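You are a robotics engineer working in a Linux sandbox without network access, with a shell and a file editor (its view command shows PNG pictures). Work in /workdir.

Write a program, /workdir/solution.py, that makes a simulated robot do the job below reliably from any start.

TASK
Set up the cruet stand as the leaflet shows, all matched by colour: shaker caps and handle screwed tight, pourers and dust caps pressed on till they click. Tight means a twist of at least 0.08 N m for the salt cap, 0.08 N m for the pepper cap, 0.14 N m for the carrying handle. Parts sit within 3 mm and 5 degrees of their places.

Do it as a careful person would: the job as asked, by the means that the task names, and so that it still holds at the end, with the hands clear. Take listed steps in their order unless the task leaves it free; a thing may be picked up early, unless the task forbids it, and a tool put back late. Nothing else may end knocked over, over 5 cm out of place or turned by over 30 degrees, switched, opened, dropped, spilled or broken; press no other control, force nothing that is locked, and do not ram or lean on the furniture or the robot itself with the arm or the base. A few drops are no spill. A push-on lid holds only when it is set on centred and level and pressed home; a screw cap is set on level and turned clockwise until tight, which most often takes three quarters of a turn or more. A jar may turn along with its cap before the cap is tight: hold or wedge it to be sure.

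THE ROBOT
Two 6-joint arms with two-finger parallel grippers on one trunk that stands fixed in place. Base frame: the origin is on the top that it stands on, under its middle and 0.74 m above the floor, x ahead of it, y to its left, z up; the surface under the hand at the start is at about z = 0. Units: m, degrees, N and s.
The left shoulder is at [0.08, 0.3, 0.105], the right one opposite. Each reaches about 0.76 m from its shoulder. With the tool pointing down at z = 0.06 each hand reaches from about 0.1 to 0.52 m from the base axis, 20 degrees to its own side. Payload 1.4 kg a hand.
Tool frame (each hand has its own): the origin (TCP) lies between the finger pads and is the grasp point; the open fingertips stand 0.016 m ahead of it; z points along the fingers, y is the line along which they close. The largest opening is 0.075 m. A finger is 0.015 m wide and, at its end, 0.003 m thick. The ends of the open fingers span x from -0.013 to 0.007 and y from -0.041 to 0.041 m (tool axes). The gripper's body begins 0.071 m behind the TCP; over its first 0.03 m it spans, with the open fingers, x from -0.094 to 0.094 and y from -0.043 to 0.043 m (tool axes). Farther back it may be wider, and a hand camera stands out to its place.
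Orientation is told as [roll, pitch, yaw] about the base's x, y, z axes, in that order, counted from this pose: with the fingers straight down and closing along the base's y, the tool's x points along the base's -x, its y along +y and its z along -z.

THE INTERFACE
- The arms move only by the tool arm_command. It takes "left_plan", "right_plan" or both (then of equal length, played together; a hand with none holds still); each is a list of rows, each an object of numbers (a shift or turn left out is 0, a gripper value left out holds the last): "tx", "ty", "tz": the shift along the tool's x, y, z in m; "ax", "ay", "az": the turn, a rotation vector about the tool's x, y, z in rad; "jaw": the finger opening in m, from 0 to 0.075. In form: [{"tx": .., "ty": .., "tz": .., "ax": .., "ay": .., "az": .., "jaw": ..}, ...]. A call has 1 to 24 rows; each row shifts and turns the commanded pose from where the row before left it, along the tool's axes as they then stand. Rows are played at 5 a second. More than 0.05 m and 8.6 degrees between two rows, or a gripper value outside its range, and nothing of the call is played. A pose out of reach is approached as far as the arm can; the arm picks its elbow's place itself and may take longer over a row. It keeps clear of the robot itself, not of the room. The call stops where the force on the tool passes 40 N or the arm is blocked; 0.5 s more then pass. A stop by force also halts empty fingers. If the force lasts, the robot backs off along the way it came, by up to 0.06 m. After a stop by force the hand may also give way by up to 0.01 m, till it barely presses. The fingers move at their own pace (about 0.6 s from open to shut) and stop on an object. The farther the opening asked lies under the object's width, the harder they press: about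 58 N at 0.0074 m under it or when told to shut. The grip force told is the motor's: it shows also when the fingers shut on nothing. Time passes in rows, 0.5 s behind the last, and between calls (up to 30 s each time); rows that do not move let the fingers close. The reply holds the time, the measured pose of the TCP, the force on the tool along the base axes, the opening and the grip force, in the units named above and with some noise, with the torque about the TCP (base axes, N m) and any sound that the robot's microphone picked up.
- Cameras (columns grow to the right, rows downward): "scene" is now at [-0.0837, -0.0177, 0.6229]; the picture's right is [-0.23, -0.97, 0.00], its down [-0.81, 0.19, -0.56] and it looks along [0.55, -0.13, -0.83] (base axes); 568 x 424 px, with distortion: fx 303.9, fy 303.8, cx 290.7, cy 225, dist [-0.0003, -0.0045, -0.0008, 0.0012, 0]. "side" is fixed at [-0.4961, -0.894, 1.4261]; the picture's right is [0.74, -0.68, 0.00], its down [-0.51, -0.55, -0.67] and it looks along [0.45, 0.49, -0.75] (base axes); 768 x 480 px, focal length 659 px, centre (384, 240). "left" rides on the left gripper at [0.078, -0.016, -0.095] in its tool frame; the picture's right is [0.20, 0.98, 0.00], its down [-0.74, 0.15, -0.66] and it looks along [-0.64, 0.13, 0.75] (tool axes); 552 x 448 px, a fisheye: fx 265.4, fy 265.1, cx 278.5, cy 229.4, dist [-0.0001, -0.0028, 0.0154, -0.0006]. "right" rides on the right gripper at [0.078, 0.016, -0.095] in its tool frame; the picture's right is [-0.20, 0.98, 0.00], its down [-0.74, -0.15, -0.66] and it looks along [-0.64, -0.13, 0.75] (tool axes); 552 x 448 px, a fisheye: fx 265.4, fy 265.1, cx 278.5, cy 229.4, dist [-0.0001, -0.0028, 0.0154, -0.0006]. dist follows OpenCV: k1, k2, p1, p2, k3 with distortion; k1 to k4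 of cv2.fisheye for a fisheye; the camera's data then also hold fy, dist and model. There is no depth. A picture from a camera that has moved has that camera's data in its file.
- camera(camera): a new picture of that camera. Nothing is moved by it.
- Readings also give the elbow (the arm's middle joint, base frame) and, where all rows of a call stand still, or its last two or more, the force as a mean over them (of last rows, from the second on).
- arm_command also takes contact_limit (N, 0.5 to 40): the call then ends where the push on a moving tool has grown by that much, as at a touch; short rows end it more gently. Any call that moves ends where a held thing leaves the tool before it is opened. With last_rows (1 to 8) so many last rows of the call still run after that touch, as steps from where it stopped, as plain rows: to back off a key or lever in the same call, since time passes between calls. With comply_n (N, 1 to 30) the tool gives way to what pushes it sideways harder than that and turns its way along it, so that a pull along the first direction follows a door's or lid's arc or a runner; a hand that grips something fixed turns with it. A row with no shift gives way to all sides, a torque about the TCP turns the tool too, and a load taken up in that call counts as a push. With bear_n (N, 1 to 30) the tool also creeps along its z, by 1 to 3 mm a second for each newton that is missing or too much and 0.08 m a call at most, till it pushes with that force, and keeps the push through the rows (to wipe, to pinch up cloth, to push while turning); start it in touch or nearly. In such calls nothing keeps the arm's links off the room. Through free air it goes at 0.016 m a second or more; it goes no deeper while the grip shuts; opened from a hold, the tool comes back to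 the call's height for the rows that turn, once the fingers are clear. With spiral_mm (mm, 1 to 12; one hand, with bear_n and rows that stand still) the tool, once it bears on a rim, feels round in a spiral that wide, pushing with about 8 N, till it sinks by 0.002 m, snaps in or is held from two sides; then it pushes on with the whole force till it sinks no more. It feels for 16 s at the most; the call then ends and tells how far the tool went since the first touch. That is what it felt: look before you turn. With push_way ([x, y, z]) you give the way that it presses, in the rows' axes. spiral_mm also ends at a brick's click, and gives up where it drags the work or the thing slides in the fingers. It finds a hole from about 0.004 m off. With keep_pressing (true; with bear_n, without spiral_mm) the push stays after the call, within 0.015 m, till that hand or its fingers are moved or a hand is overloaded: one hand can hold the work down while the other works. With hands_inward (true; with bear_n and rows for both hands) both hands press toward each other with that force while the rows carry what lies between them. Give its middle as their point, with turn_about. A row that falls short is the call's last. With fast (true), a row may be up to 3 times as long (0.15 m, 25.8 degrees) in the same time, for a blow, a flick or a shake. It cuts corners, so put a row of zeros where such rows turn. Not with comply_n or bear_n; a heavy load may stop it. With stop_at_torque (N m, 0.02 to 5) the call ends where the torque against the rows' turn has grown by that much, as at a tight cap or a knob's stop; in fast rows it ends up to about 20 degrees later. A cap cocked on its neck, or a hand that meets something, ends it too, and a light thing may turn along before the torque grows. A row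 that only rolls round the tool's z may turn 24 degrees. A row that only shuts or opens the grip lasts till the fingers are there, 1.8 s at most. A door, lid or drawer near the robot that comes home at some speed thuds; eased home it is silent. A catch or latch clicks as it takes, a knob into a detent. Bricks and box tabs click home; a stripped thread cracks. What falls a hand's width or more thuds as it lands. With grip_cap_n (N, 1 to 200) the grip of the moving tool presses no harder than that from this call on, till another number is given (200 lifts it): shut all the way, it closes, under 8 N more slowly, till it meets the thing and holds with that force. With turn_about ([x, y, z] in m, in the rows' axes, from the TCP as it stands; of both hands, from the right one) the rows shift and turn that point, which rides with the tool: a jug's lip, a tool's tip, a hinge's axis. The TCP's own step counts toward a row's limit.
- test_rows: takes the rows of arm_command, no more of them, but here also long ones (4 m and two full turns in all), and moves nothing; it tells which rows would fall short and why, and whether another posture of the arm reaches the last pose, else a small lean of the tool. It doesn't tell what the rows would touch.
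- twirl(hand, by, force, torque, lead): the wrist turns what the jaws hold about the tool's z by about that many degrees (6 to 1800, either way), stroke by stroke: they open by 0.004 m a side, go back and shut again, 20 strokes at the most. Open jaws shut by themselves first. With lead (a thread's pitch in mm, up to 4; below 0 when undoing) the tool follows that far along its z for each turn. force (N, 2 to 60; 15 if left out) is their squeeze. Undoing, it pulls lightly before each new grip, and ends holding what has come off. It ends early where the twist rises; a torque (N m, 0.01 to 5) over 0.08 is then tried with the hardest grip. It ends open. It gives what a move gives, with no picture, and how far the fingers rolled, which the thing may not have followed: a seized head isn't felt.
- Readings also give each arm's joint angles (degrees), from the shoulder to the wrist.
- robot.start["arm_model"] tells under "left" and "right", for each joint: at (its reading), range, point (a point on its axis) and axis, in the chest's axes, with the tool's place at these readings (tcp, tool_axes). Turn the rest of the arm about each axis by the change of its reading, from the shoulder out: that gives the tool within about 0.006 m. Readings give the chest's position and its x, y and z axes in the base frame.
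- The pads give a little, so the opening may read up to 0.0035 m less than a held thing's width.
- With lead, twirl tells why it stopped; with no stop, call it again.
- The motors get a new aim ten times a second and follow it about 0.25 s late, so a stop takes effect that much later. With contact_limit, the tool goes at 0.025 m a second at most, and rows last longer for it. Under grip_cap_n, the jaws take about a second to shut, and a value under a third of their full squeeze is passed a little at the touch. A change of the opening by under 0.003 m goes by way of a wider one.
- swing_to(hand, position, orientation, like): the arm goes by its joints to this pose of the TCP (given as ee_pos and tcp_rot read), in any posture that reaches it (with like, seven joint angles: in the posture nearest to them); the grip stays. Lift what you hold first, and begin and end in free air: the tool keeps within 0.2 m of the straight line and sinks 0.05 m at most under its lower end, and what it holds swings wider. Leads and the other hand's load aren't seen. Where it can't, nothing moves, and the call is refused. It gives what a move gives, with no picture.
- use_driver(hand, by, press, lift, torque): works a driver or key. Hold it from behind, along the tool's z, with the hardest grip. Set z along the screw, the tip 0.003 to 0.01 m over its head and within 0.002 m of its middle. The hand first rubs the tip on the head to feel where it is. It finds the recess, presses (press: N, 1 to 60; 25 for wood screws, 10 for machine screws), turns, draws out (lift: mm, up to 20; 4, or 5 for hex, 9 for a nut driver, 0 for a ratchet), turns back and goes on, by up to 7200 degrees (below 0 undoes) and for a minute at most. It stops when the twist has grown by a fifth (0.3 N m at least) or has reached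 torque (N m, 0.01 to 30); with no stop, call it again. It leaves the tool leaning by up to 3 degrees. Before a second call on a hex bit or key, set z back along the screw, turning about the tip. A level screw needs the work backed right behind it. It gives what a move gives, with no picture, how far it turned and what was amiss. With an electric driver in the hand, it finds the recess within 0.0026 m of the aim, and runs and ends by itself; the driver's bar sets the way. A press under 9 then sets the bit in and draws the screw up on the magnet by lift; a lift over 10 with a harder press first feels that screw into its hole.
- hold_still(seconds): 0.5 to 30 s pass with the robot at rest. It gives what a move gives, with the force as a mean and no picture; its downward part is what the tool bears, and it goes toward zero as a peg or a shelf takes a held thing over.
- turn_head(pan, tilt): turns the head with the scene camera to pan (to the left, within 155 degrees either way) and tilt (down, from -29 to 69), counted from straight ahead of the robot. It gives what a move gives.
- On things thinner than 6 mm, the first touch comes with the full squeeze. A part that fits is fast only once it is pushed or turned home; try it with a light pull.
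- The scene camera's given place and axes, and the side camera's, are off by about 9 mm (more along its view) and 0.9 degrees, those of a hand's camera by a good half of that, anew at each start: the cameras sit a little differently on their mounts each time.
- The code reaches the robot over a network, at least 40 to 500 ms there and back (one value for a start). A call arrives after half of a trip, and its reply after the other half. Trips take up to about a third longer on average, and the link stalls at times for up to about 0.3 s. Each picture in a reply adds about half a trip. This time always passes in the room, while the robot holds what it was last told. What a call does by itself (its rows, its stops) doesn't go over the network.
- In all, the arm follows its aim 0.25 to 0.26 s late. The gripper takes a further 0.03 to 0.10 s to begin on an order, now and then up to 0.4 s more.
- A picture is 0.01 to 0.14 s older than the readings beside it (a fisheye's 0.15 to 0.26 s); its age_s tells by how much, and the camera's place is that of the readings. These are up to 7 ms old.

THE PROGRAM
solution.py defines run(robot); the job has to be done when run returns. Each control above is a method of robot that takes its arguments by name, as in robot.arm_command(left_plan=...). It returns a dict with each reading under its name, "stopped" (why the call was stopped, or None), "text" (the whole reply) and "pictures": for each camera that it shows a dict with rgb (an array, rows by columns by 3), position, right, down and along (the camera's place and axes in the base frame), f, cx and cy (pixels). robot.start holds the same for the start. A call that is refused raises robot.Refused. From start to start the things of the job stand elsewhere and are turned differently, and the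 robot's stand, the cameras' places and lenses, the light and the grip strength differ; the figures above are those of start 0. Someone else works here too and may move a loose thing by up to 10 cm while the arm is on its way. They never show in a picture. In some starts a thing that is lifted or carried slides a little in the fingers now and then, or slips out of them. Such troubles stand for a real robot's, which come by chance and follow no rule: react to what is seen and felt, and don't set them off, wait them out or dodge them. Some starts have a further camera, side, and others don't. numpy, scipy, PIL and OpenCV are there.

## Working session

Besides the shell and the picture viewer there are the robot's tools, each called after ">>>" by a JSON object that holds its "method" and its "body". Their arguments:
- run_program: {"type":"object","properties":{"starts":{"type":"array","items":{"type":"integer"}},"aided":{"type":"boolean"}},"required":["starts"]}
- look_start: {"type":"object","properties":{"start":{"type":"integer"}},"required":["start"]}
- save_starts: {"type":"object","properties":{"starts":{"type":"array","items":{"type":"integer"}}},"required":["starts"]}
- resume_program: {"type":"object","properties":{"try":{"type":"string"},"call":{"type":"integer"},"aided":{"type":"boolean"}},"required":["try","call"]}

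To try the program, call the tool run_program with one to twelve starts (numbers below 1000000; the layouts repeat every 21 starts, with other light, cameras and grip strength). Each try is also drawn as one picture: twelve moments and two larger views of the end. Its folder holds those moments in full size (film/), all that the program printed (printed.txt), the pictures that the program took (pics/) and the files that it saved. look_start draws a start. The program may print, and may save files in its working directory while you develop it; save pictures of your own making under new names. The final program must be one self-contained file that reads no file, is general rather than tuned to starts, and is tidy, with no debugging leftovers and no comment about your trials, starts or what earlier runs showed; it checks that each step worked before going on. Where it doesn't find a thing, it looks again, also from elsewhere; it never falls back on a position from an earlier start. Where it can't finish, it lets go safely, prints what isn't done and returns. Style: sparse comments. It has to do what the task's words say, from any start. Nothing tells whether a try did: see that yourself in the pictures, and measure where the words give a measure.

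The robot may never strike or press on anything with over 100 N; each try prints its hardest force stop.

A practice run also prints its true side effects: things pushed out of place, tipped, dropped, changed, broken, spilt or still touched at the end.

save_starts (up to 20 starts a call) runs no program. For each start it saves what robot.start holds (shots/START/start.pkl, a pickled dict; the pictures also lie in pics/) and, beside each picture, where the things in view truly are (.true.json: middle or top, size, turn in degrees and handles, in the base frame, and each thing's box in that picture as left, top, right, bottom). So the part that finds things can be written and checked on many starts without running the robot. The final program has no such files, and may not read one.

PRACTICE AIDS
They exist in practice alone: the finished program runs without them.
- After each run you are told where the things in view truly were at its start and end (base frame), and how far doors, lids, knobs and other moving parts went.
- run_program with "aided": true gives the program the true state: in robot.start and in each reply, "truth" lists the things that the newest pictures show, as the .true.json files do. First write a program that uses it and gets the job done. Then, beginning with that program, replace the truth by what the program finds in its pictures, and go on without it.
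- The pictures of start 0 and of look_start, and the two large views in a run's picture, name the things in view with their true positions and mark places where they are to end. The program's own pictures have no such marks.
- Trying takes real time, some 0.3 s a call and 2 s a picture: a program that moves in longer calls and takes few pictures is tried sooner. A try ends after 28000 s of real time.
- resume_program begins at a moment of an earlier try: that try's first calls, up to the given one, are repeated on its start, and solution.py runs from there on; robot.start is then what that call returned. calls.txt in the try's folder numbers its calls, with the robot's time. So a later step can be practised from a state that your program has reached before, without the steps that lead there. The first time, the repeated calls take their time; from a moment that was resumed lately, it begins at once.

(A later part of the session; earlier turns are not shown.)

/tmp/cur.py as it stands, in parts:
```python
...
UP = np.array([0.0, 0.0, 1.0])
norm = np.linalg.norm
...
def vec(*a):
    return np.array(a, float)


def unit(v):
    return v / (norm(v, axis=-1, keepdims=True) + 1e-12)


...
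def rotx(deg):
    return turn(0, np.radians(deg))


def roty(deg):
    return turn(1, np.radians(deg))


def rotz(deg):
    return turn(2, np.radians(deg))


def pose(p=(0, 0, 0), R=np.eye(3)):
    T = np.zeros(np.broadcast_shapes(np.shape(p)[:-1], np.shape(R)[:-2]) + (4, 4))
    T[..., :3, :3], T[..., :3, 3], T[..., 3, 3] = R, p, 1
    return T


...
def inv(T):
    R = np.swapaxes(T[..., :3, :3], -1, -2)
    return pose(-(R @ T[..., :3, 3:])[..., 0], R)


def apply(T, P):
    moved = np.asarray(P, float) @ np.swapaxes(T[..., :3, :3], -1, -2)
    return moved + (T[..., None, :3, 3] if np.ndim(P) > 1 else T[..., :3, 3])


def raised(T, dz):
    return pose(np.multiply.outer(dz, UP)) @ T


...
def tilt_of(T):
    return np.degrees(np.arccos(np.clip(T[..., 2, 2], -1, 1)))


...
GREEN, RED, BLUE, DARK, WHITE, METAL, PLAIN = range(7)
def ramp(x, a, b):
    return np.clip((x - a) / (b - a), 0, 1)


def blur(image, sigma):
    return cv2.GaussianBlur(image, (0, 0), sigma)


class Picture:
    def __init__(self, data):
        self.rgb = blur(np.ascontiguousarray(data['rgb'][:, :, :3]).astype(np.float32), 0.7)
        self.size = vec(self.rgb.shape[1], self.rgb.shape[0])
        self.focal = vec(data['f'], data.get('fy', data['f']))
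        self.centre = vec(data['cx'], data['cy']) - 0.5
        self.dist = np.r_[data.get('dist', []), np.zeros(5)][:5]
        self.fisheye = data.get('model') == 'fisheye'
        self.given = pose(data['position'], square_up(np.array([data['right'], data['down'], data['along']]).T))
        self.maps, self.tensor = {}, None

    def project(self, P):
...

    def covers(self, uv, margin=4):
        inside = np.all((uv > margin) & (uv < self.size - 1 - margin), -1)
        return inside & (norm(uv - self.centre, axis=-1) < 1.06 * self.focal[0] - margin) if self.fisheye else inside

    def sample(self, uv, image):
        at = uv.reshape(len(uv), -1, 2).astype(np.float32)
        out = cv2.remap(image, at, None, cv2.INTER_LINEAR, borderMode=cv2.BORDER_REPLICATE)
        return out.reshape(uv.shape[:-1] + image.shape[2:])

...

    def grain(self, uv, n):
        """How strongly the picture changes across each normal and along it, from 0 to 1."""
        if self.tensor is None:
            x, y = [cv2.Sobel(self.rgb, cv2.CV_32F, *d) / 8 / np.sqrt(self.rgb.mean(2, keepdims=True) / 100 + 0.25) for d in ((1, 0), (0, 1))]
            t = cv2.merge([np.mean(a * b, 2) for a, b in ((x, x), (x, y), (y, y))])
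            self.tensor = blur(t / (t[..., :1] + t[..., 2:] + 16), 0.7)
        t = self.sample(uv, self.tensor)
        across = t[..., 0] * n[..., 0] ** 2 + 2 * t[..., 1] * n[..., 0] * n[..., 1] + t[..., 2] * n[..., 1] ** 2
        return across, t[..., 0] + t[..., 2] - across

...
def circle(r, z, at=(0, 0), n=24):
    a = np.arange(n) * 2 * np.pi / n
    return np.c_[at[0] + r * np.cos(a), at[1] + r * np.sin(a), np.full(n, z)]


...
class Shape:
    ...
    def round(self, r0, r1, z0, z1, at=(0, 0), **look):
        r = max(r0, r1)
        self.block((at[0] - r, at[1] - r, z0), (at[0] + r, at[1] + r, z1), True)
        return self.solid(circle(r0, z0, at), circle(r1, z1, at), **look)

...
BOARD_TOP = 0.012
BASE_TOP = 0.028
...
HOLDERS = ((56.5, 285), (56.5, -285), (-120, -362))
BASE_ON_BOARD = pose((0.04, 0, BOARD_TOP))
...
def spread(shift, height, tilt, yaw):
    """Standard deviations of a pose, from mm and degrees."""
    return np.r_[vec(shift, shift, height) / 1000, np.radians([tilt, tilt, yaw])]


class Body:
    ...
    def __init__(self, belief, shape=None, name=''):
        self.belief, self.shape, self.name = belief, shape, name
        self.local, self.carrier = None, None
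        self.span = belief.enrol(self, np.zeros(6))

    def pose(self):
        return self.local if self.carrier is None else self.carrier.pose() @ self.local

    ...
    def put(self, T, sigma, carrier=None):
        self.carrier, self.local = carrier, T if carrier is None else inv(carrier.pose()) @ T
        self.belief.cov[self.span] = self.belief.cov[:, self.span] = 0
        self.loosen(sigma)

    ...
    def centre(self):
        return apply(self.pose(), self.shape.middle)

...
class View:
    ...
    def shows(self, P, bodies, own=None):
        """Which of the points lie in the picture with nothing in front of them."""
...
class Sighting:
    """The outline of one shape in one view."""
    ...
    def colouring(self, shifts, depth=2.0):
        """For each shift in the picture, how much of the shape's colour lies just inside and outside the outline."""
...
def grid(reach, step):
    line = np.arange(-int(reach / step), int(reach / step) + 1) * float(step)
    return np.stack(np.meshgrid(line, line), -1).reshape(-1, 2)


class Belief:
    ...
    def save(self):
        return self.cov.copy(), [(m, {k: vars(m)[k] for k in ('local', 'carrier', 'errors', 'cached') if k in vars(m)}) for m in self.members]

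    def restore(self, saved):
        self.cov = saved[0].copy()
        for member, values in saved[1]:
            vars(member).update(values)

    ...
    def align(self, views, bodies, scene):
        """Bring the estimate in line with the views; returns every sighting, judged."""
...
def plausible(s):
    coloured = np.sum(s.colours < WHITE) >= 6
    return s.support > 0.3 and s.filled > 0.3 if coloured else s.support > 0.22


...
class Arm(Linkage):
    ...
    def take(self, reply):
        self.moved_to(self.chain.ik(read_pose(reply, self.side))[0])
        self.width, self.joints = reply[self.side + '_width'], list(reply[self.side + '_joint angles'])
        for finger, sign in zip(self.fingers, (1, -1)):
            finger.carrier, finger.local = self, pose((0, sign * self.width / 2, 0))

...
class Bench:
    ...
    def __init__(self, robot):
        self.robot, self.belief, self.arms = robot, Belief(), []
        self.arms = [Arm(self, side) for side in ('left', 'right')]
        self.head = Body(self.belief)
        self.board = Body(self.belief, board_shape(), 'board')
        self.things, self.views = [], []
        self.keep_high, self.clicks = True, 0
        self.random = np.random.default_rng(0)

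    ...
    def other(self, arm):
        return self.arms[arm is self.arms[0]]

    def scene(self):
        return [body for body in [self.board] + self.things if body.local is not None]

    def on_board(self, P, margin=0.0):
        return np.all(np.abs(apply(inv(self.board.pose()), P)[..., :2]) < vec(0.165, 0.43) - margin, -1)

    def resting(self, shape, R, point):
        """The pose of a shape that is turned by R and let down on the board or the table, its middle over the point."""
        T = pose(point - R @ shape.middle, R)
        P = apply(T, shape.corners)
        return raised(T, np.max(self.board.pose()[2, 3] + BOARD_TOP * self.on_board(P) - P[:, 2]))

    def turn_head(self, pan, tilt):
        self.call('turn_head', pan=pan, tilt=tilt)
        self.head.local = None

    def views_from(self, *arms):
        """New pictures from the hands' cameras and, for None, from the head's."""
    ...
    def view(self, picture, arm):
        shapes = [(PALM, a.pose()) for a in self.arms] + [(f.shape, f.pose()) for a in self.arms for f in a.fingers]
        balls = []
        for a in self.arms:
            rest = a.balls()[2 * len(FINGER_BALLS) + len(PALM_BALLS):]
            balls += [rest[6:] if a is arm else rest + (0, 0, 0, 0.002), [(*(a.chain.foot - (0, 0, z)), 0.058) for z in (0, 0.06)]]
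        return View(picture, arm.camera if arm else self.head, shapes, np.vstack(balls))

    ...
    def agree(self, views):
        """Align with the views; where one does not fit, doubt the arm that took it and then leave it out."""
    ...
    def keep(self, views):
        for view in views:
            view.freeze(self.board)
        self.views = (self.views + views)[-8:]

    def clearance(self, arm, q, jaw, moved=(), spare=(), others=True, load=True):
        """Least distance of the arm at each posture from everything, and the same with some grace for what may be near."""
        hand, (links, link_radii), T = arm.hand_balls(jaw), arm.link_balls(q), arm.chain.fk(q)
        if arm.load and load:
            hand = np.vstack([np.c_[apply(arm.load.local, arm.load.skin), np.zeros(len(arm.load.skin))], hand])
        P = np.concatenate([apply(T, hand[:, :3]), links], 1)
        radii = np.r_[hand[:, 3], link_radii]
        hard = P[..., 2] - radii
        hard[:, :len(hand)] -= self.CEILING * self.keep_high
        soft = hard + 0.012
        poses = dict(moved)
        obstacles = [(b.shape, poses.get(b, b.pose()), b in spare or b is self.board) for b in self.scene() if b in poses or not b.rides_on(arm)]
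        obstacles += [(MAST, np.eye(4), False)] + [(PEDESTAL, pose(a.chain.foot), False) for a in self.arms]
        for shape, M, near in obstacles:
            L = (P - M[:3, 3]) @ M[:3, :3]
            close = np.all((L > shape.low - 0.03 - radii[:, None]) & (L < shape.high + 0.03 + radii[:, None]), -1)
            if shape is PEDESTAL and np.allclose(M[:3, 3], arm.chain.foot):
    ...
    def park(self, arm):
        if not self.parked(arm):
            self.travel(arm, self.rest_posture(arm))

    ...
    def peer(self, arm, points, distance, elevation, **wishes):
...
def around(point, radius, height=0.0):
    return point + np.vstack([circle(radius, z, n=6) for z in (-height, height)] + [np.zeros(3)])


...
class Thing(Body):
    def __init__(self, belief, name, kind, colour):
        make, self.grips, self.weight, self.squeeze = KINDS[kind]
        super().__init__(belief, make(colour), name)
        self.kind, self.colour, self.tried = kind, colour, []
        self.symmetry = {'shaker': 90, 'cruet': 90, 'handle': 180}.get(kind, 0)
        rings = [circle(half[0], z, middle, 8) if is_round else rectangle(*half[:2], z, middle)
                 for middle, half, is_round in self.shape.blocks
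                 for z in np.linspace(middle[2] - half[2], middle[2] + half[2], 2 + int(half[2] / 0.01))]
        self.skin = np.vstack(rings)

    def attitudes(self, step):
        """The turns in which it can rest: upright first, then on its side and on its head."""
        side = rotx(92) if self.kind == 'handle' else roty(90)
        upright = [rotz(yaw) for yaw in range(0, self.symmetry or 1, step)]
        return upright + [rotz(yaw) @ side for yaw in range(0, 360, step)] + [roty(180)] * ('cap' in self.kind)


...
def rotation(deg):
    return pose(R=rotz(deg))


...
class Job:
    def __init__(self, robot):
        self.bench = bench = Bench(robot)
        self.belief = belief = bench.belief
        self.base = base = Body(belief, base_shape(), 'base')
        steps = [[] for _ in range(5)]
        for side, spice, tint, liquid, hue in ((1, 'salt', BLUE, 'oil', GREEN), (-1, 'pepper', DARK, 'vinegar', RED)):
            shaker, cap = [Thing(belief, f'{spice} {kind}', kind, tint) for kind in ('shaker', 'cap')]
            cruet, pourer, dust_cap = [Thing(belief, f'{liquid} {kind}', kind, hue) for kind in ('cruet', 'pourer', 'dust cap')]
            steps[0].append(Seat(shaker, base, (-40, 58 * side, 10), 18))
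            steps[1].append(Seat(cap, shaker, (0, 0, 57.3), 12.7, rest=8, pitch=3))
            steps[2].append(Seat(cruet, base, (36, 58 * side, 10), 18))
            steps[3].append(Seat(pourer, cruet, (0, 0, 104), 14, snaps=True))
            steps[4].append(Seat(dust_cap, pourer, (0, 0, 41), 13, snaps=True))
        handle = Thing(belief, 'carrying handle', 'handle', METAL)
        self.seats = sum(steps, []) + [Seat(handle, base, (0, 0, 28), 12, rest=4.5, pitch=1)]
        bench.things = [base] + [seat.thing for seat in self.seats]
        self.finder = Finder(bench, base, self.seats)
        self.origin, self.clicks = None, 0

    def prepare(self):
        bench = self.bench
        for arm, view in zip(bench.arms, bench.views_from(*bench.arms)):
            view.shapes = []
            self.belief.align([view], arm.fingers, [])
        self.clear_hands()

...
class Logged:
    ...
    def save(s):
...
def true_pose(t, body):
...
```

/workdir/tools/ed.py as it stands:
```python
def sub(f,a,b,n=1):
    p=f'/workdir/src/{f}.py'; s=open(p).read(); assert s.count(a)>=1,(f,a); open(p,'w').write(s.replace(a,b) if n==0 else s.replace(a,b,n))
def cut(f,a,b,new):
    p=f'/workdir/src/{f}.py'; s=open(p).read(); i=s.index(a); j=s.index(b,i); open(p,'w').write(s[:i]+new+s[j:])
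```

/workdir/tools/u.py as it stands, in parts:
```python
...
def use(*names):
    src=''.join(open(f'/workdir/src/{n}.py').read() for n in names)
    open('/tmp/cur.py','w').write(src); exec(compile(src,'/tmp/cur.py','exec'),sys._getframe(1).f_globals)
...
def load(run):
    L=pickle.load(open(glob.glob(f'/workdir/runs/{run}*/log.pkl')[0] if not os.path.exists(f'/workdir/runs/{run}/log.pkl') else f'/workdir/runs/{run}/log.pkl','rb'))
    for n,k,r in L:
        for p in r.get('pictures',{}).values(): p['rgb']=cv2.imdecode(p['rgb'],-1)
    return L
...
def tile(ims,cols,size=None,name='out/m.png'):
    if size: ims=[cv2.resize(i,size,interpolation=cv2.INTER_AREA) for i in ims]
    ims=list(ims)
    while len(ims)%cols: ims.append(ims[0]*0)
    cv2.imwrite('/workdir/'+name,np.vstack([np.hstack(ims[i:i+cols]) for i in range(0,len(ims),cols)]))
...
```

View /workdir/out/m.png

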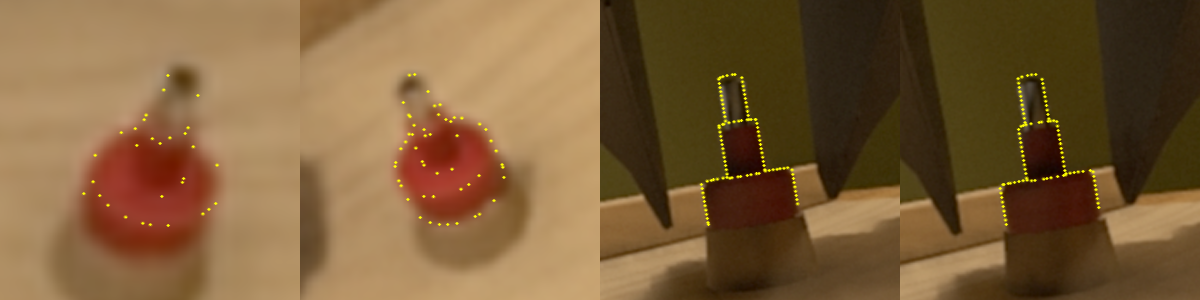

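```bash
cd /workdir; cp -r src old/src_017
cat > src/find.py <<'E'


# ---- Finding the things

def merit(s):
    return 0.55 * s.support + 0.45 * s.contrast


def dots(view, T):
    """How plainly the ring of six holes shows on top of a cap, from -1 to 1; 0 if its top is turned away."""
    back = inv(view.pose()) @ T
    ring = circle(0.0068, 0.016, n=36)[None] + np.c_[grid(0.003, 0.001), np.zeros(49)][:, None]
    light = np.log(view.picture.sample(view.picture.project(apply(back, ring)), view.picture.rgb).sum(-1) + 30)
    waves = np.abs(np.fft.rfft(light)) / 18
    facing = -unit(back[:3, 3]) @ back[:3, 2]
    return ramp(facing, 0.3, 0.6) * (2 * ramp(np.max(waves[:, 6] - waves[:, [4, 5, 7, 8]].mean(1)), 0.008, 0.03) - 1)


class Finder:
    def __init__(self, bench, base, seats):
        self.bench, self.belief, self.base, self.seats = bench, bench.belief, base, seats
        self.things = sorted((seat.thing for seat in seats), key=lambda thing: (thing.kind == 'handle', -thing.girth))
        self.sure, self.fresh = set(), list(bench.arms)

    def update(self, *suspects):
        """Look round until each thing has been seen well, by the head and then by a hand."""
        bench = self.bench
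        bench.views = []
        self.sure -= set(suspects)
        for camera in self.vantages():
            self.examine(bench.views_from(camera)[0], camera is not None)
            heights = [thing.shape.high[2] + 0.033 for thing in self.things if thing not in self.sure and (thing.local is None or thing.kind == 'handle')]
            bench.ceiling = max(heights, default=0)
        bench.ceiling = 0
        bench.turn_head(0, 60)

    def lost(self):
        return [thing for thing in [self.base] + self.things if thing.local is None]

    def vantages(self):
        bench = self.bench
        for pan in (0, -45, 45):
            if not pan or self.lost():
                bench.turn_head(pan, 60)
                yield None
        while self.fresh and self.base.local is not None:
            arm = self.fresh.pop(0)
            for offset, distance in (((0, 0.12, 0.03), 0.34), ((-0.06, 0.25, 0.03), 0.28)):
                yield from self.visit(around(apply(self.base.pose(), vec(*offset) * (1, arm.outward, 1)), 0.06), distance, 50)
        spots = [vec(x, side * y, 0.03) for x, y in ((0.25, 0.45), (0.08, 0.52), (0.2, 0.15), (0.42, 0.35), (0.42, 0.1), (0.05, 0.15)) for side in (-1, 1)]
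        visits = dict.fromkeys(self.things, 0)
        while self.base.local is not None:
            waiting = [thing for thing in self.things if thing.local is not None and thing not in self.sure and visits[thing] < 3]
            if waiting:
                thing = max(waiting, key=lambda thing: (thing.kind == 'handle', -visits[thing]))
                eyes = [view.pose()[:3, 3] for view in bench.views[-1:] if visits[thing]]
                visits[thing] += 1
                yield from self.visit(apply(thing.pose(), thing.skin[::len(thing.skin) // 12]), 0.15 + 1.2 * thing.shape.radius, 50, through=[thing], unlike=eyes)
            elif self.lost() and spots:
                yield from self.visit(around(spots.pop(0), 0.06), 0.3, 50)
            else:
                break

    def visit(self, points, distance, elevation, **wishes):
        bench = self.bench
        for arm in sorted(bench.arms, key=lambda arm: norm(points.mean(0) - arm.chain.foot)):
            try:
                bench.park(bench.other(arm))
                if bench.peer(arm, points, distance, elevation, **wishes):
                    yield arm
                    return
            except Trouble as trouble:
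                print(trouble)

    def examine(self, view, by_hand):
        bench, belief, base = self.bench, self.belief, self.base
        if base.local is None and not self.find_base(view):
            return
        before = belief.cov.copy()
        seen = {s.body: s for s in bench.agree([view]) or belief.sightings([view], bench.scene(), bench.scene())}
        earlier = {}
        for thing in self.things:
            s = seen.get(thing)
            if s and s.share > 0.5 and not plausible(s):
                self.sure.discard(thing)
            if thing not in self.sure and (thing.local is None or s and s.share > 0.5) and not any(b.carrier is thing for b in self.things):
                earlier[thing] = thing.local is not None and (thing.pose(), np.sqrt(np.diag(before)[thing.span]), thing.carrier)
        for thing in earlier:
            thing.local = None
        found = {thing: self.search(thing, view, guess) for thing, guess in earlier.items()}
        belief.cov = before
        for thing, place in found.items():
            if place:
                thing.put(*place)
        self.sort_spices(view)
        for s in bench.agree([view]):
            clear = s.share > 0.6 and s.body in self.things and s.body.girth * s.scale > 6
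            if by_hand and clear and merit(s) > s.body.good and len(belief.sightings(bench.views, [s.body], bench.scene())):
                self.sure.add(s.body)
        bench.keep([view])

    def find_base(self, view):
        bench, base, best = self.bench, self.base, (0.4, None)
        felts = [(apply(seat.local, vec(0.008, 0, 0)), seat.thing.colour) for seat in self.seats if seat.host is base and not seat.pitch]
        for T in self.sketches(view, base, [rotz(yaw) for yaw in range(0, 180, 12)])[:4]:
            saved = self.belief.save()
            base.put(T, spread(8, 0.3, 0.1, 5))
            sightings = self.belief.align([view], [base], [])
            for turned in (base.pose(), base.pose() @ rotation(180)) if sightings else ():
                uv = view.picture.project(apply(inv(view.pose()) @ turned, np.array([at for at, _ in felts])))
                match = np.mean([view.picture.sample(uv[None], view.picture.colour(colour))[0, k] for k, (_, colour) in enumerate(felts)])
                best = max(best, (0.7 * sightings[0].support + 0.3 * match, turned), key=lambda pair: pair[0])
            self.belief.restore(saved)
        trace('base', best[0])
        if best[1] is not None:
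            bench.board.put(best[1] @ inv(BASE_ON_BOARD), spread(10, 0.5, 0.05, 2))
            base.put(best[1], spread(3, 0.2, 0.05, 1), bench.board)
        return best[1] is not None

    def sort_spices(self, view):
        """Of two parts that differ only in colour, the bluer one is for the salt."""
        for salt, pepper in [(a, b) for a in self.things for b in self.things if (a.kind, a.colour, b.colour) == (b.kind, BLUE, DARK)]:
            if salt.local is not None and pepper.local is not None and not {salt, pepper} & self.sure:
                P = np.array([salt.centre(), pepper.centre()])
                colours = view.picture.sample(view.picture.project(apply(inv(view.pose()), P))[None], blur(view.picture.rgb, 2))[0] + 8
                if view.shows(P, []).all() and np.diff(np.log(colours[:, 2] / colours[:, 0]))[0] > 0.1:
                    for thing, T in ((salt, pepper.pose()), (pepper, salt.pose())):
                        thing.put(T, self.doubt(thing, T), self.bench.board)

    def search(self, thing, view, guess):
        """Put the thing where it fits this view and the earlier ones best, if it fits anywhere."""
        bench, belief = self.bench, self.belief
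        poses = self.handle_sketches(view, thing) if thing.kind == 'handle' else self.sketches(view, thing, thing.attitudes(15))
        best = thing.good - 0.08, None
        for T, sigma, carrier in [guess] * bool(guess) + [(T, self.doubt(thing, T), bench.board) for T in poses[:5]]:
            saved = belief.save()
            thing.put(T, sigma, carrier)
            sightings = belief.align(bench.views[-4:] + [view], [thing], bench.scene())
            weights = [min(s.w.sum(), 60) * s.share for s in sightings]
            marks = [merit(s) + (0.15 * dots(s.view, thing.pose()) if thing.kind == 'cap' else 0) for s in sightings]
            score = np.dot(weights, marks) / (sum(weights) + 1) - 0.03 * (tilt_of(T) > 5)
            trace('      try', thing.name, thing.centre() * 1000, 't%.0f' % tilt_of(thing.pose()), '%.2f' % score, np.round(marks, 2), level=2)
            if score > best[0]:
                best = score + 0.02, (thing.pose(), np.maximum(sigma, self.doubt(thing, T)), carrier)
            belief.restore(saved)
        if best[1]:
            thing.put(*best[1])
        return best[1]

    def doubt(self, thing, T):
        """How far off the pose of a thing that has just been found may be."""
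        P, board = apply(T, thing.shape.corners), self.bench.board.pose()
        holders = apply(board, np.c_[HOLDERS, np.zeros(len(HOLDERS))] / 1000)
        if 5 < tilt_of(T) < 175:
            return spread(5, 3, 8, 10)
        uneven = np.ptp(self.bench.floor(P)) > 0.005 or norm((T[:3, 3] - holders)[:, :2], axis=1).min() < 0.015
        return spread(5, 2.5, 1, 10) if uneven else spread(5, 0.2, 0.1, 10)

    def within_reach(self, P):
        feet = np.min([norm((P - arm.chain.foot)[..., :2], axis=-1) for arm in self.bench.arms], 0)
        ahead = 0 if self.bench.board.local is None else apply(inv(self.bench.board.pose()), P)[..., 0]
        return (feet > 0.075) & (feet < 0.6) & (P[..., 0] > -0.1) & (np.abs(P[..., 1]) < 0.75) & (ahead < 0.16)

    def unexplained(self, view, bodies):
        """At half resolution: the pixels' rays, and which of them meet neither the robot nor the bodies."""
        eye, rays = view.pose(), view.picture.all_rays()
        rays = rays @ eye[:3, :3].T
        P = eye[:3, 3] + rays * (eye[2, 3] / np.maximum(-rays[..., 2:], eye[2, 3]))
        free = view.shows(P.reshape(-1, 3), bodies).reshape(P.shape[:2])
        return rays, cv2.erode(free.astype(np.float32), np.ones((3, 3)))

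    def seeds(self, view, thing):
        """Pixels where the thing's colour stands out in a patch of its size."""
        family = {BLUE, DARK} if thing.colour in (BLUE, DARK) else {thing.colour}
        akin = [b for b in self.things if b.local is not None and b.colour in family]
        rays, free = self.unexplained(view, akin)
        eye, colour = view.pose()[:3, 3], view.picture.colour(thing.colour)[::2, ::2] * free
        distance = (eye[2] - BOARD_TOP - thing.shape.middle[2]) / np.maximum(-rays[..., 2], 1e-3)
        size = thing.girth * view.picture.focal[0] / np.maximum(distance, 0.05) / 2
        levels = np.array([blur(colour, 0.7 * 2 ** (k / 2)) for k in range(12)])
        level = np.clip(np.round(2 * np.log2(size / 1.2)), 0, 9).astype(int)
        response = np.take_along_axis(levels[:-2] - levels[2:], level[None], 0)[0] * self.within_reach(eye + rays * distance[..., None])
        rows, columns = np.indices(response.shape)
        for _ in range(4):
            row, column = np.unravel_index(response.argmax(), response.shape)
            if response[row, column] > 0.06:
                yield 2.0 * vec(column, row)
            response[np.hypot(rows - row, columns - column) < 1.5 * size[row, column]] = 0

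    def along_ray(self, view, uv, shape, R):
        eye = view.pose()
        ray, height = eye[:3, :3] @ view.picture.rays(uv), shape.middle[2]
        for _ in range(3):
            T = self.bench.resting(shape, R, eye[:3, 3] + ray * (height - eye[2, 3]) / ray[2])
            height = apply(T, shape.middle)[2]
        return T

    def sketches(self, view, thing, attitudes):
        """Resting poses in which the thing's outline roughly encloses its colour, the best first."""
        rated, others = [], self.bench.scene()
        for uv in self.seeds(view, thing):
            floor = self.bench.floor(around(apply(self.along_ray(view, uv, thing.shape, np.eye(3)), thing.shape.middle), 0.025))
            leaning = [rotz(yaw) @ roty(30) for yaw in range(0, 360, 45)] * int(np.ptp(floor) > 0.005 and thing is not self.base)
            kinds = {}
            for R in attitudes + leaning:
                T = self.along_ray(view, uv, thing.shape, R)
                s = Sighting(view, thing.shape, T, others)
                if np.sum(s.colours != PLAIN) > 5 and s.share > 0.4:
                    size = thing.girth * s.scale
                    shifts = grid(0.8 * size, max(1, size / 5))
                    contrast = np.subtract(*s.place(T).colouring(shifts, max(1.5, size / 7)))
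                    kinds.setdefault(round(float(tilt_of(T))), []).append((contrast.max(), uv + shifts[contrast.argmax()], R))
            rated += [max(kind, key=lambda sketch: sketch[0]) for kind in kinds.values()]
        rated.sort(key=lambda sketch: -sketch[0])
        return [self.along_ray(view, uv, thing.shape, R) for contrast, uv, R in rated if contrast > 0.25]

    def handle_sketches(self, view, thing):
        """Poses in which the rod and the ring run along streaks in the picture, the best first."""
        picture, back = view.picture, inv(view.pose())
        free = self.unexplained(view, [b for b in self.things + [self.base] if b.local is not None])[1]
        a = np.radians(np.arange(15, 360, 30))
        ring = np.c_[0.023 * np.sin(a), 0 * a, 0.176 + 0.023 * np.cos(a)], np.c_[np.cos(a), 0 * a, -np.sin(a)]
        rod = np.outer(np.linspace(0.01, 0.145, 10), UP), np.tile(UP, (10, 1))

        def evidence(T, part):
            uv, on = [picture.project(apply(back @ T, part[0] + d * part[1])) for d in (0, 1e-3)]
            across, along = picture.grain(uv, unit(on - uv)[..., ::-1] * (1, -1), True)
            shown = picture.sample(uv / 2, free) * picture.covers(uv)
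            return np.sum(shown * np.clip(across - along, -0.1, 0.6), -1) / (0.75 * shown.sum(-1) + 0.25 * len(part[0]))

        def peaks(points, score, count):
            for _ in range(count):
                best = score.argmax()
                yield best
                score = np.where(norm(points - points[best], axis=1) < 0.012, -1, score)

        ground = np.c_[grid(0.75, 0.003), np.zeros(501 ** 2)]
        ground = ground[self.within_reach(ground)]
        ground[:, 2] = self.bench.floor(ground)
        ground = ground[picture.covers(picture.project(apply(back, ground)), -40)]
        rated = []
        for R, lead, pivot, rise, step in ((np.eye(3), rod, 0, 0, 15), (rotx(92), ring, 0.176, 0.004, 2)) if len(ground) else ():
            points = ground + rise * UP
            score = np.concatenate([evidence(pose(some, R) @ pose(-pivot * UP), lead) for some in np.array_split(points, 8)])
            for k in peaks(points, score, 40):
                T = pose(points[k], rotz(np.arange(0, 360, step)) @ R) @ pose(-pivot * UP)
                both = np.array([evidence(T, rod), evidence(T, ring)])
                worth = both.min(0) + both.sum(0) / 2
                rated.append((worth.max(), T[worth.argmax()]))
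        rated.sort(key=lambda sketch: -sketch[0])
        trace('      handle', [round(float(worth), 2) for worth, _ in rated[:5]], level=2)
        return [T for worth, T in rated if worth > 0.25]
E
cd tools; cat > e2.py <<'E'
from ed import *
sub('vision',"        self.maps, self.tensor = {}, None\n","        self.maps, self.tensors, self.fan = {}, None, None\n")
sub('vision',"    def covers(self, uv, margin=4):","""    def all_rays(self):
        if self.fan is None:
            self.fan = self.rays(np.stack(np.meshgrid(*[np.arange(0, n, 2) for n in self.size]), -1))
        return self.fan

    def covers(self, uv, margin=4):""")
cut('vision',"    def grain(self","        across = t[",'''    def grain(self, uv, n, coarse=False):
        """How strongly the picture changes across each normal and along it, from 0 to 1."""
        if self.tensors is None:
            x, y = [cv2.Sobel(self.rgb, cv2.CV_32F, *d) / 8 / np.sqrt(self.rgb.mean(2, keepdims=True) / 100 + 0.25) for d in ((1, 0), (0, 1))]
            t = cv2.merge([np.mean(a * b, 2) for a, b in ((x, x), (x, y), (y, y))])
            self.tensors = [blur(t / (t[..., :1] + t[..., 2:] + 16), sigma) for sigma in (0.7, 1.5)]
        t = self.sample(uv, self.tensors[coarse])
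''')
sub('things',"""        self.kind, self.colour, self.tried = kind, colour, []
""","""        self.kind, self.colour, self.tried, self.good = kind, colour, [], 0.45 if kind == 'handle' else 0.55
""")
sub('belief',"""        self.local, self.carrier = None, None
""","""        self.local, self.carrier = None, None
        self.girth = shape and np.prod(np.ptp(shape.corners, axis=0) / 2) ** (1 / 3)
""")
sub('job',"""        steps = [[] for""","""        base.colour = WHITE
        steps = [[] for""")
cut('bench',"    def resting(self","    def turn_head",'''    def floor(self, P):
        """The height of the table, the board or the base under each point."""
        if self.board.local is None:
            return np.full(P.shape[:-1], BOARD_TOP)
        on_base = np.all(np.abs(apply(inv(self.things[0].pose()), P)[..., :2]) < (0.075, 0.1), -1)
        return self.board.pose()[2, 3] + BOARD_TOP * self.on_board(P) + BASE_TOP * on_base

    def resting(self, shape, R, point):
        """The pose of a shape that is turned by R and let down with its middle over the point."""
        T = pose(point - R @ shape.middle, R)
        P = apply(T, shape.corners)
        return raised(T, np.max(self.floor(P) - P[:, 2]))

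''')
sub('bench',"self.keep_high, self.clicks = True, 0","self.ceiling, self.clicks = self.CEILING, 0")
sub('bench',"self.CEILING * self.keep_high","self.ceiling")
E
python3 e2.py; cat > f1.py <<'E'
"""finder on logged survey views: f1.py [-v] RUN..."""
import os
os.environ['OPENBLAS_NUM_THREADS']='1'
from u import *
use('geo','vision','parts','belief','arm','bench','things','plan','find','job','dev')
cv2.setNumThreads(1); time.sleep=lambda s:None
V=[a[2:] for a in sys.argv if a.startswith('-v')]
def trace(*a,**k):
    if V and V[0] in ' '.join(map(str,a)): print(*[np.round(x) if isinstance(x,np.ndarray) and np.abs(x).max(initial=0)>5 else x for x in a])
def errors(job,truth):
    B,TB=job.base.pose(),true_pose(truth['cruet base'],job.base); out=[]
    for t in job.finder.things:
        tag=''.join(w[0] for w in t.name.split())+t.name[-1]
        if t.local is None: out.append(tag+':--'); continue
        if t.name not in truth: out.append(tag+':?'); continue
        d=1000*norm(apply(inv(B),t.centre())-apply(inv(TB),truth[t.name]['centre'])); dt=tilt_of(t.pose())-truth[t.name]['tilt']
        out.append(f"{tag}{'*' if t in job.finder.sure else ':'}{d:.0f}"+(f"/t{dt:.0f}" if abs(dt)>6 else ''))
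    return ' '.join(out)
if __name__=='__main__':
  for run in [a for a in sys.argv[1:] if a[0]!='-']:
    L=load(run); truth={}
    end=[i for i,x in enumerate(L) if x[0]=='turn_head'][2]
    for n,k,r in L[:end]:
        for t in r.get('truth',[]): truth[t['name']]=t
    class Rp:
        start=L[0][2]; i=0
        def camera(s,camera): return L[s.i][2] if s.i else L[1+(camera=='right')][2]
    r=Rp(); job=Job(r); b=job.bench; job.clear_hands=lambda:None; job.prepare(); t0=time.process_time(); print('==',run)
    for r.i in range(3,end):
        n,k,rep=L[r.i]
        if n=='turn_head': b.head.local=None
        if 'left_ee_pos' in rep: [a.take(rep) for a in b.arms]
        if n=='camera' and L[r.i+1][0]!='camera':
            arm={'left':b.arms[0],'right':b.arms[1]}.get(k['camera'])
            job.finder.examine(b.views_from(arm)[0],arm is not None)
            print(r.i,k['camera'],'%.0fs'%(time.process_time()-t0),errors(job,truth) if job.base.local is not None else 'no base')
E
python3 f1.py -v 017_start34 2>&1 | head -75 | cut -c1-150
```

```text
== 017_start34
base 0.8721929166700438
      try oil cruet [442. 206.  71.] t0 0.71 [0.72]
      try oil cruet [442. 206.  71.] t0 0.71 [0.72]
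      try oil cruet [480. 225.  31.] t94 0.57 [0.62]
      try oil cruet [472. 223.  36.] t88 0.47 [0.52]
      try oil cruet [ 408. -618.   23.] t90 0.13 [0.17]
      try vinegar cruet [ 445. -170.   35.] t90 0.74 [0.79]
      try vinegar cruet [ 408. -158.   71.] t0 0.72 [0.74]
      try vinegar cruet [ 408. -158.   71.] t0 0.72 [0.74]
      try vinegar cruet [ 444. -170.   35.] t90 0.73 [0.78]
      try vinegar cruet [319. 688.  21.] t93 0.54 [0.58]
      try salt shaker [357. 155.  47.] t0 0.75 [0.77]
      try salt shaker [376. 163.  28.] t94 0.75 [0.81]
      try salt shaker [  67. -238.   21.] t87 0.50 [0.57]
      try salt shaker [ 60. 233.  21.] t86 0.51 [0.58]
      try salt shaker [ 58. 219.  35.] t0 0.40 [0.4]
      try pepper shaker [ 348. -179.   47.] t0 0.63 [0.64]
      try pepper shaker [ 352. -182.   34.] t82 0.58 [0.63]
      try pepper shaker [  67. -238.   20.] t87 0.51 [0.59]
      try pepper shaker [ 60. 233.  21.] t86 0.51 [0.58]
      try pepper shaker [ 57. 219.  35.] t0 0.37 [0.38]
      try oil pourer [ 500. -582.   10.] t95 0.27 [0.32]
      try oil pourer [472. 292.  25.] t89 0.59 [0.65]
      try oil pourer [473. 292.  39.] t0 0.62 [0.65]
      try oil pourer [408.  61.  67.] t0 0.46 [0.48]
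      try oil pourer [432.  59.  53.] t92 0.48 [0.53]
      try vinegar pourer [ 462. -234.   39.] t0 0.68 [0.71]
      try vinegar pourer [ 465. -234.   23.] t92 0.68 [0.74]
      try vinegar pourer [419. -33.  52.] t92 0.52 [0.57]
      try vinegar pourer [363. 542.  16.] t88 0.39 [0.44]
      try vinegar pourer [267. 616.  11.] t94 0.43 [0.49]
      try salt cap [140. 144.   8.] t180 0.79 [0.87]
      try salt cap [141. 144.   8.] t0 0.67 [0.7]
      try salt cap [138. 143.  17.] t86 0.70 [0.77]
      try salt cap [351. -43.  58.] t80 0.83 [0.92]
      try salt cap [360. -43.  48.] t180 0.67 [0.74]
      try pepper cap [ 187. -125.   16.] t25 0.59 [0.65]
      try pepper cap [ 190. -128.    8.] t0 0.70 [0.73]
      try pepper cap [ 190. -127.    8.] t180 0.73 [0.79]
      try pepper cap [ 183. -126.   16.] t95 0.62 [0.68]
      try pepper cap [ 484. -700.   17.] t90 0.26 [0.33]
      try oil dust cap [272. 230.  18.] t94 0.78 [0.89]
      try oil dust cap [271. 230.  19.] t86 0.74 [0.84]
      try oil dust cap [269. 228.  22.] t180 0.79 [0.92]
      try oil dust cap [269. 229.  22.] t0 0.85 [0.93]
      try oil dust cap [269. 228.  22.] t180 0.79 [0.92]
      try vinegar dust cap [ 310. -259.   22.] t180 0.81 [0.93]
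      try vinegar dust cap [ 310. -258.   22.] t0 0.81 [0.9]
      try vinegar dust cap [ 313. -260.   19.] t93 0.77 [0.91]
      try vinegar dust cap [425. -58.  50.] t0 0.62 [0.68]
      try vinegar dust cap [264. 726.   6.] t92 0.58 [0.7]
      handle [1.04, 0.98, 0.94, 0.92, 0.89]
      try carrying handle [-91.  80. 101.] t0 0.37 [0.38]
      try carrying handle [-21.  25. 101.] t0 0.55 [0.56]
      try carrying handle [-67.  55. 101.] t0 0.31 [0.32]
      try carrying handle [ -64. -168.  101.] t0 0.32 [0.33]
      try carrying handle [ -64. -149.  101.] t0 0.34 [0.35]
11 scene 6s oct:1 vct:55/t90 ssr:0 psr:2 opr:1 vpr:2 scp:285/t-103 pcp:8/t155 odcp:2 vdcp:3/t180 che:522
      try oil cruet [443. 206.  71.] t0 0.71 [0.74 0.7 ]
      try oil cruet [443. 206.  71.] t0 0.71 [0.75 0.69]
      try oil cruet [443. 206.  71.] t0 0.71 [0.75 0.7 ]
      try oil cruet [469. 218.  40.] t89 0.35 [0.41 0.37]
      try oil cruet [474. 217.  43.] t82 0.50 [0.59 0.5 ]
      try oil cruet [307. 903.  20.] t91 0.37 [0.41]
      try salt shaker [357. 155.  47.] t0 0.70 [0.76 0.67]
      try salt shaker [357. 155.  47.] t0 0.70 [0.76 0.67]
      try salt shaker [376. 159.  26.] t97 0.55 [0.7  0.53]
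      try salt shaker [363.  74.  75.] t0 0.39 [0.45 0.35]
      try salt shaker [543. -83.  33.] t88 0.38 [0.45 0.4 ]
      try salt shaker [335.  87.  80.] t29 0.20 [0.16 0.29]
      try oil pourer [472. 293.  39.] t0 0.66 [0.61 0.71]
      try oil pourer [472. 293.  39.] t0 0.68 [0.66 0.71]
      try oil pourer [485. 300.  24.] t92 0.63 [0.67 0.68]
      try oil pourer [418.  76.  54.] t87 0.33 [0.33 0.38]
```

```bash
cd /workdir; ls; ls src tools; wc -l src/*.py; cat build.sh
```

```text
build.sh
old
out
pics
runs
shots
solution.py
src
start0
tools
src:
arm.py
belief.py
bench.py
dev.py
find.py
geo.py
job.py
parts.py
plan.py
things.py
vision.py
x0.py
x1.py
x2.py
x3.py
x4.py
x5.py
x6.py

tools:
a1.py
a2.py
aa.py
aa2.py
b1.py
b2.py
b3.py
b4.py
b5.py
b6.py
c1.py
c2.py
c3.py
c4.py
c5.py
c6.py
c7.py
c8.py
cam.py
col.py
crop.py
d1.py
dr.py
drift.py
e1.py
e2.py
ed.py
f1.py
fake.py
fitlib.py
g1.py
g2.py
g3.py
g4.py
g5.py
g6.py
jq.py
kin.py
lay.py
lib.py
m.py
mv.py
ov.py
p1.py
prof1.py
r0.py
replay.py
shape.py
sheet.py
t.sh
tr.sh
u.py
w1.py
   199 src/arm.py
   316 src/belief.py
   279 src/bench.py
   110 src/dev.py
   252 src/find.py
   166 src/geo.py
   336 src/job.py
    89 src/parts.py
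   126 src/plan.py
    89 src/things.py
   210 src/vision.py
    33 src/x0.py
   166 src/x1.py
    26 src/x2.py
    23 src/x3.py
    30 src/x4.py
    52 src/x5.py
    36 src/x6.py
  2538 total
#!/bin/sh
cd /workdir/src && for f in "$@"; do cat $f.py; done > /workdir/solution.py
```

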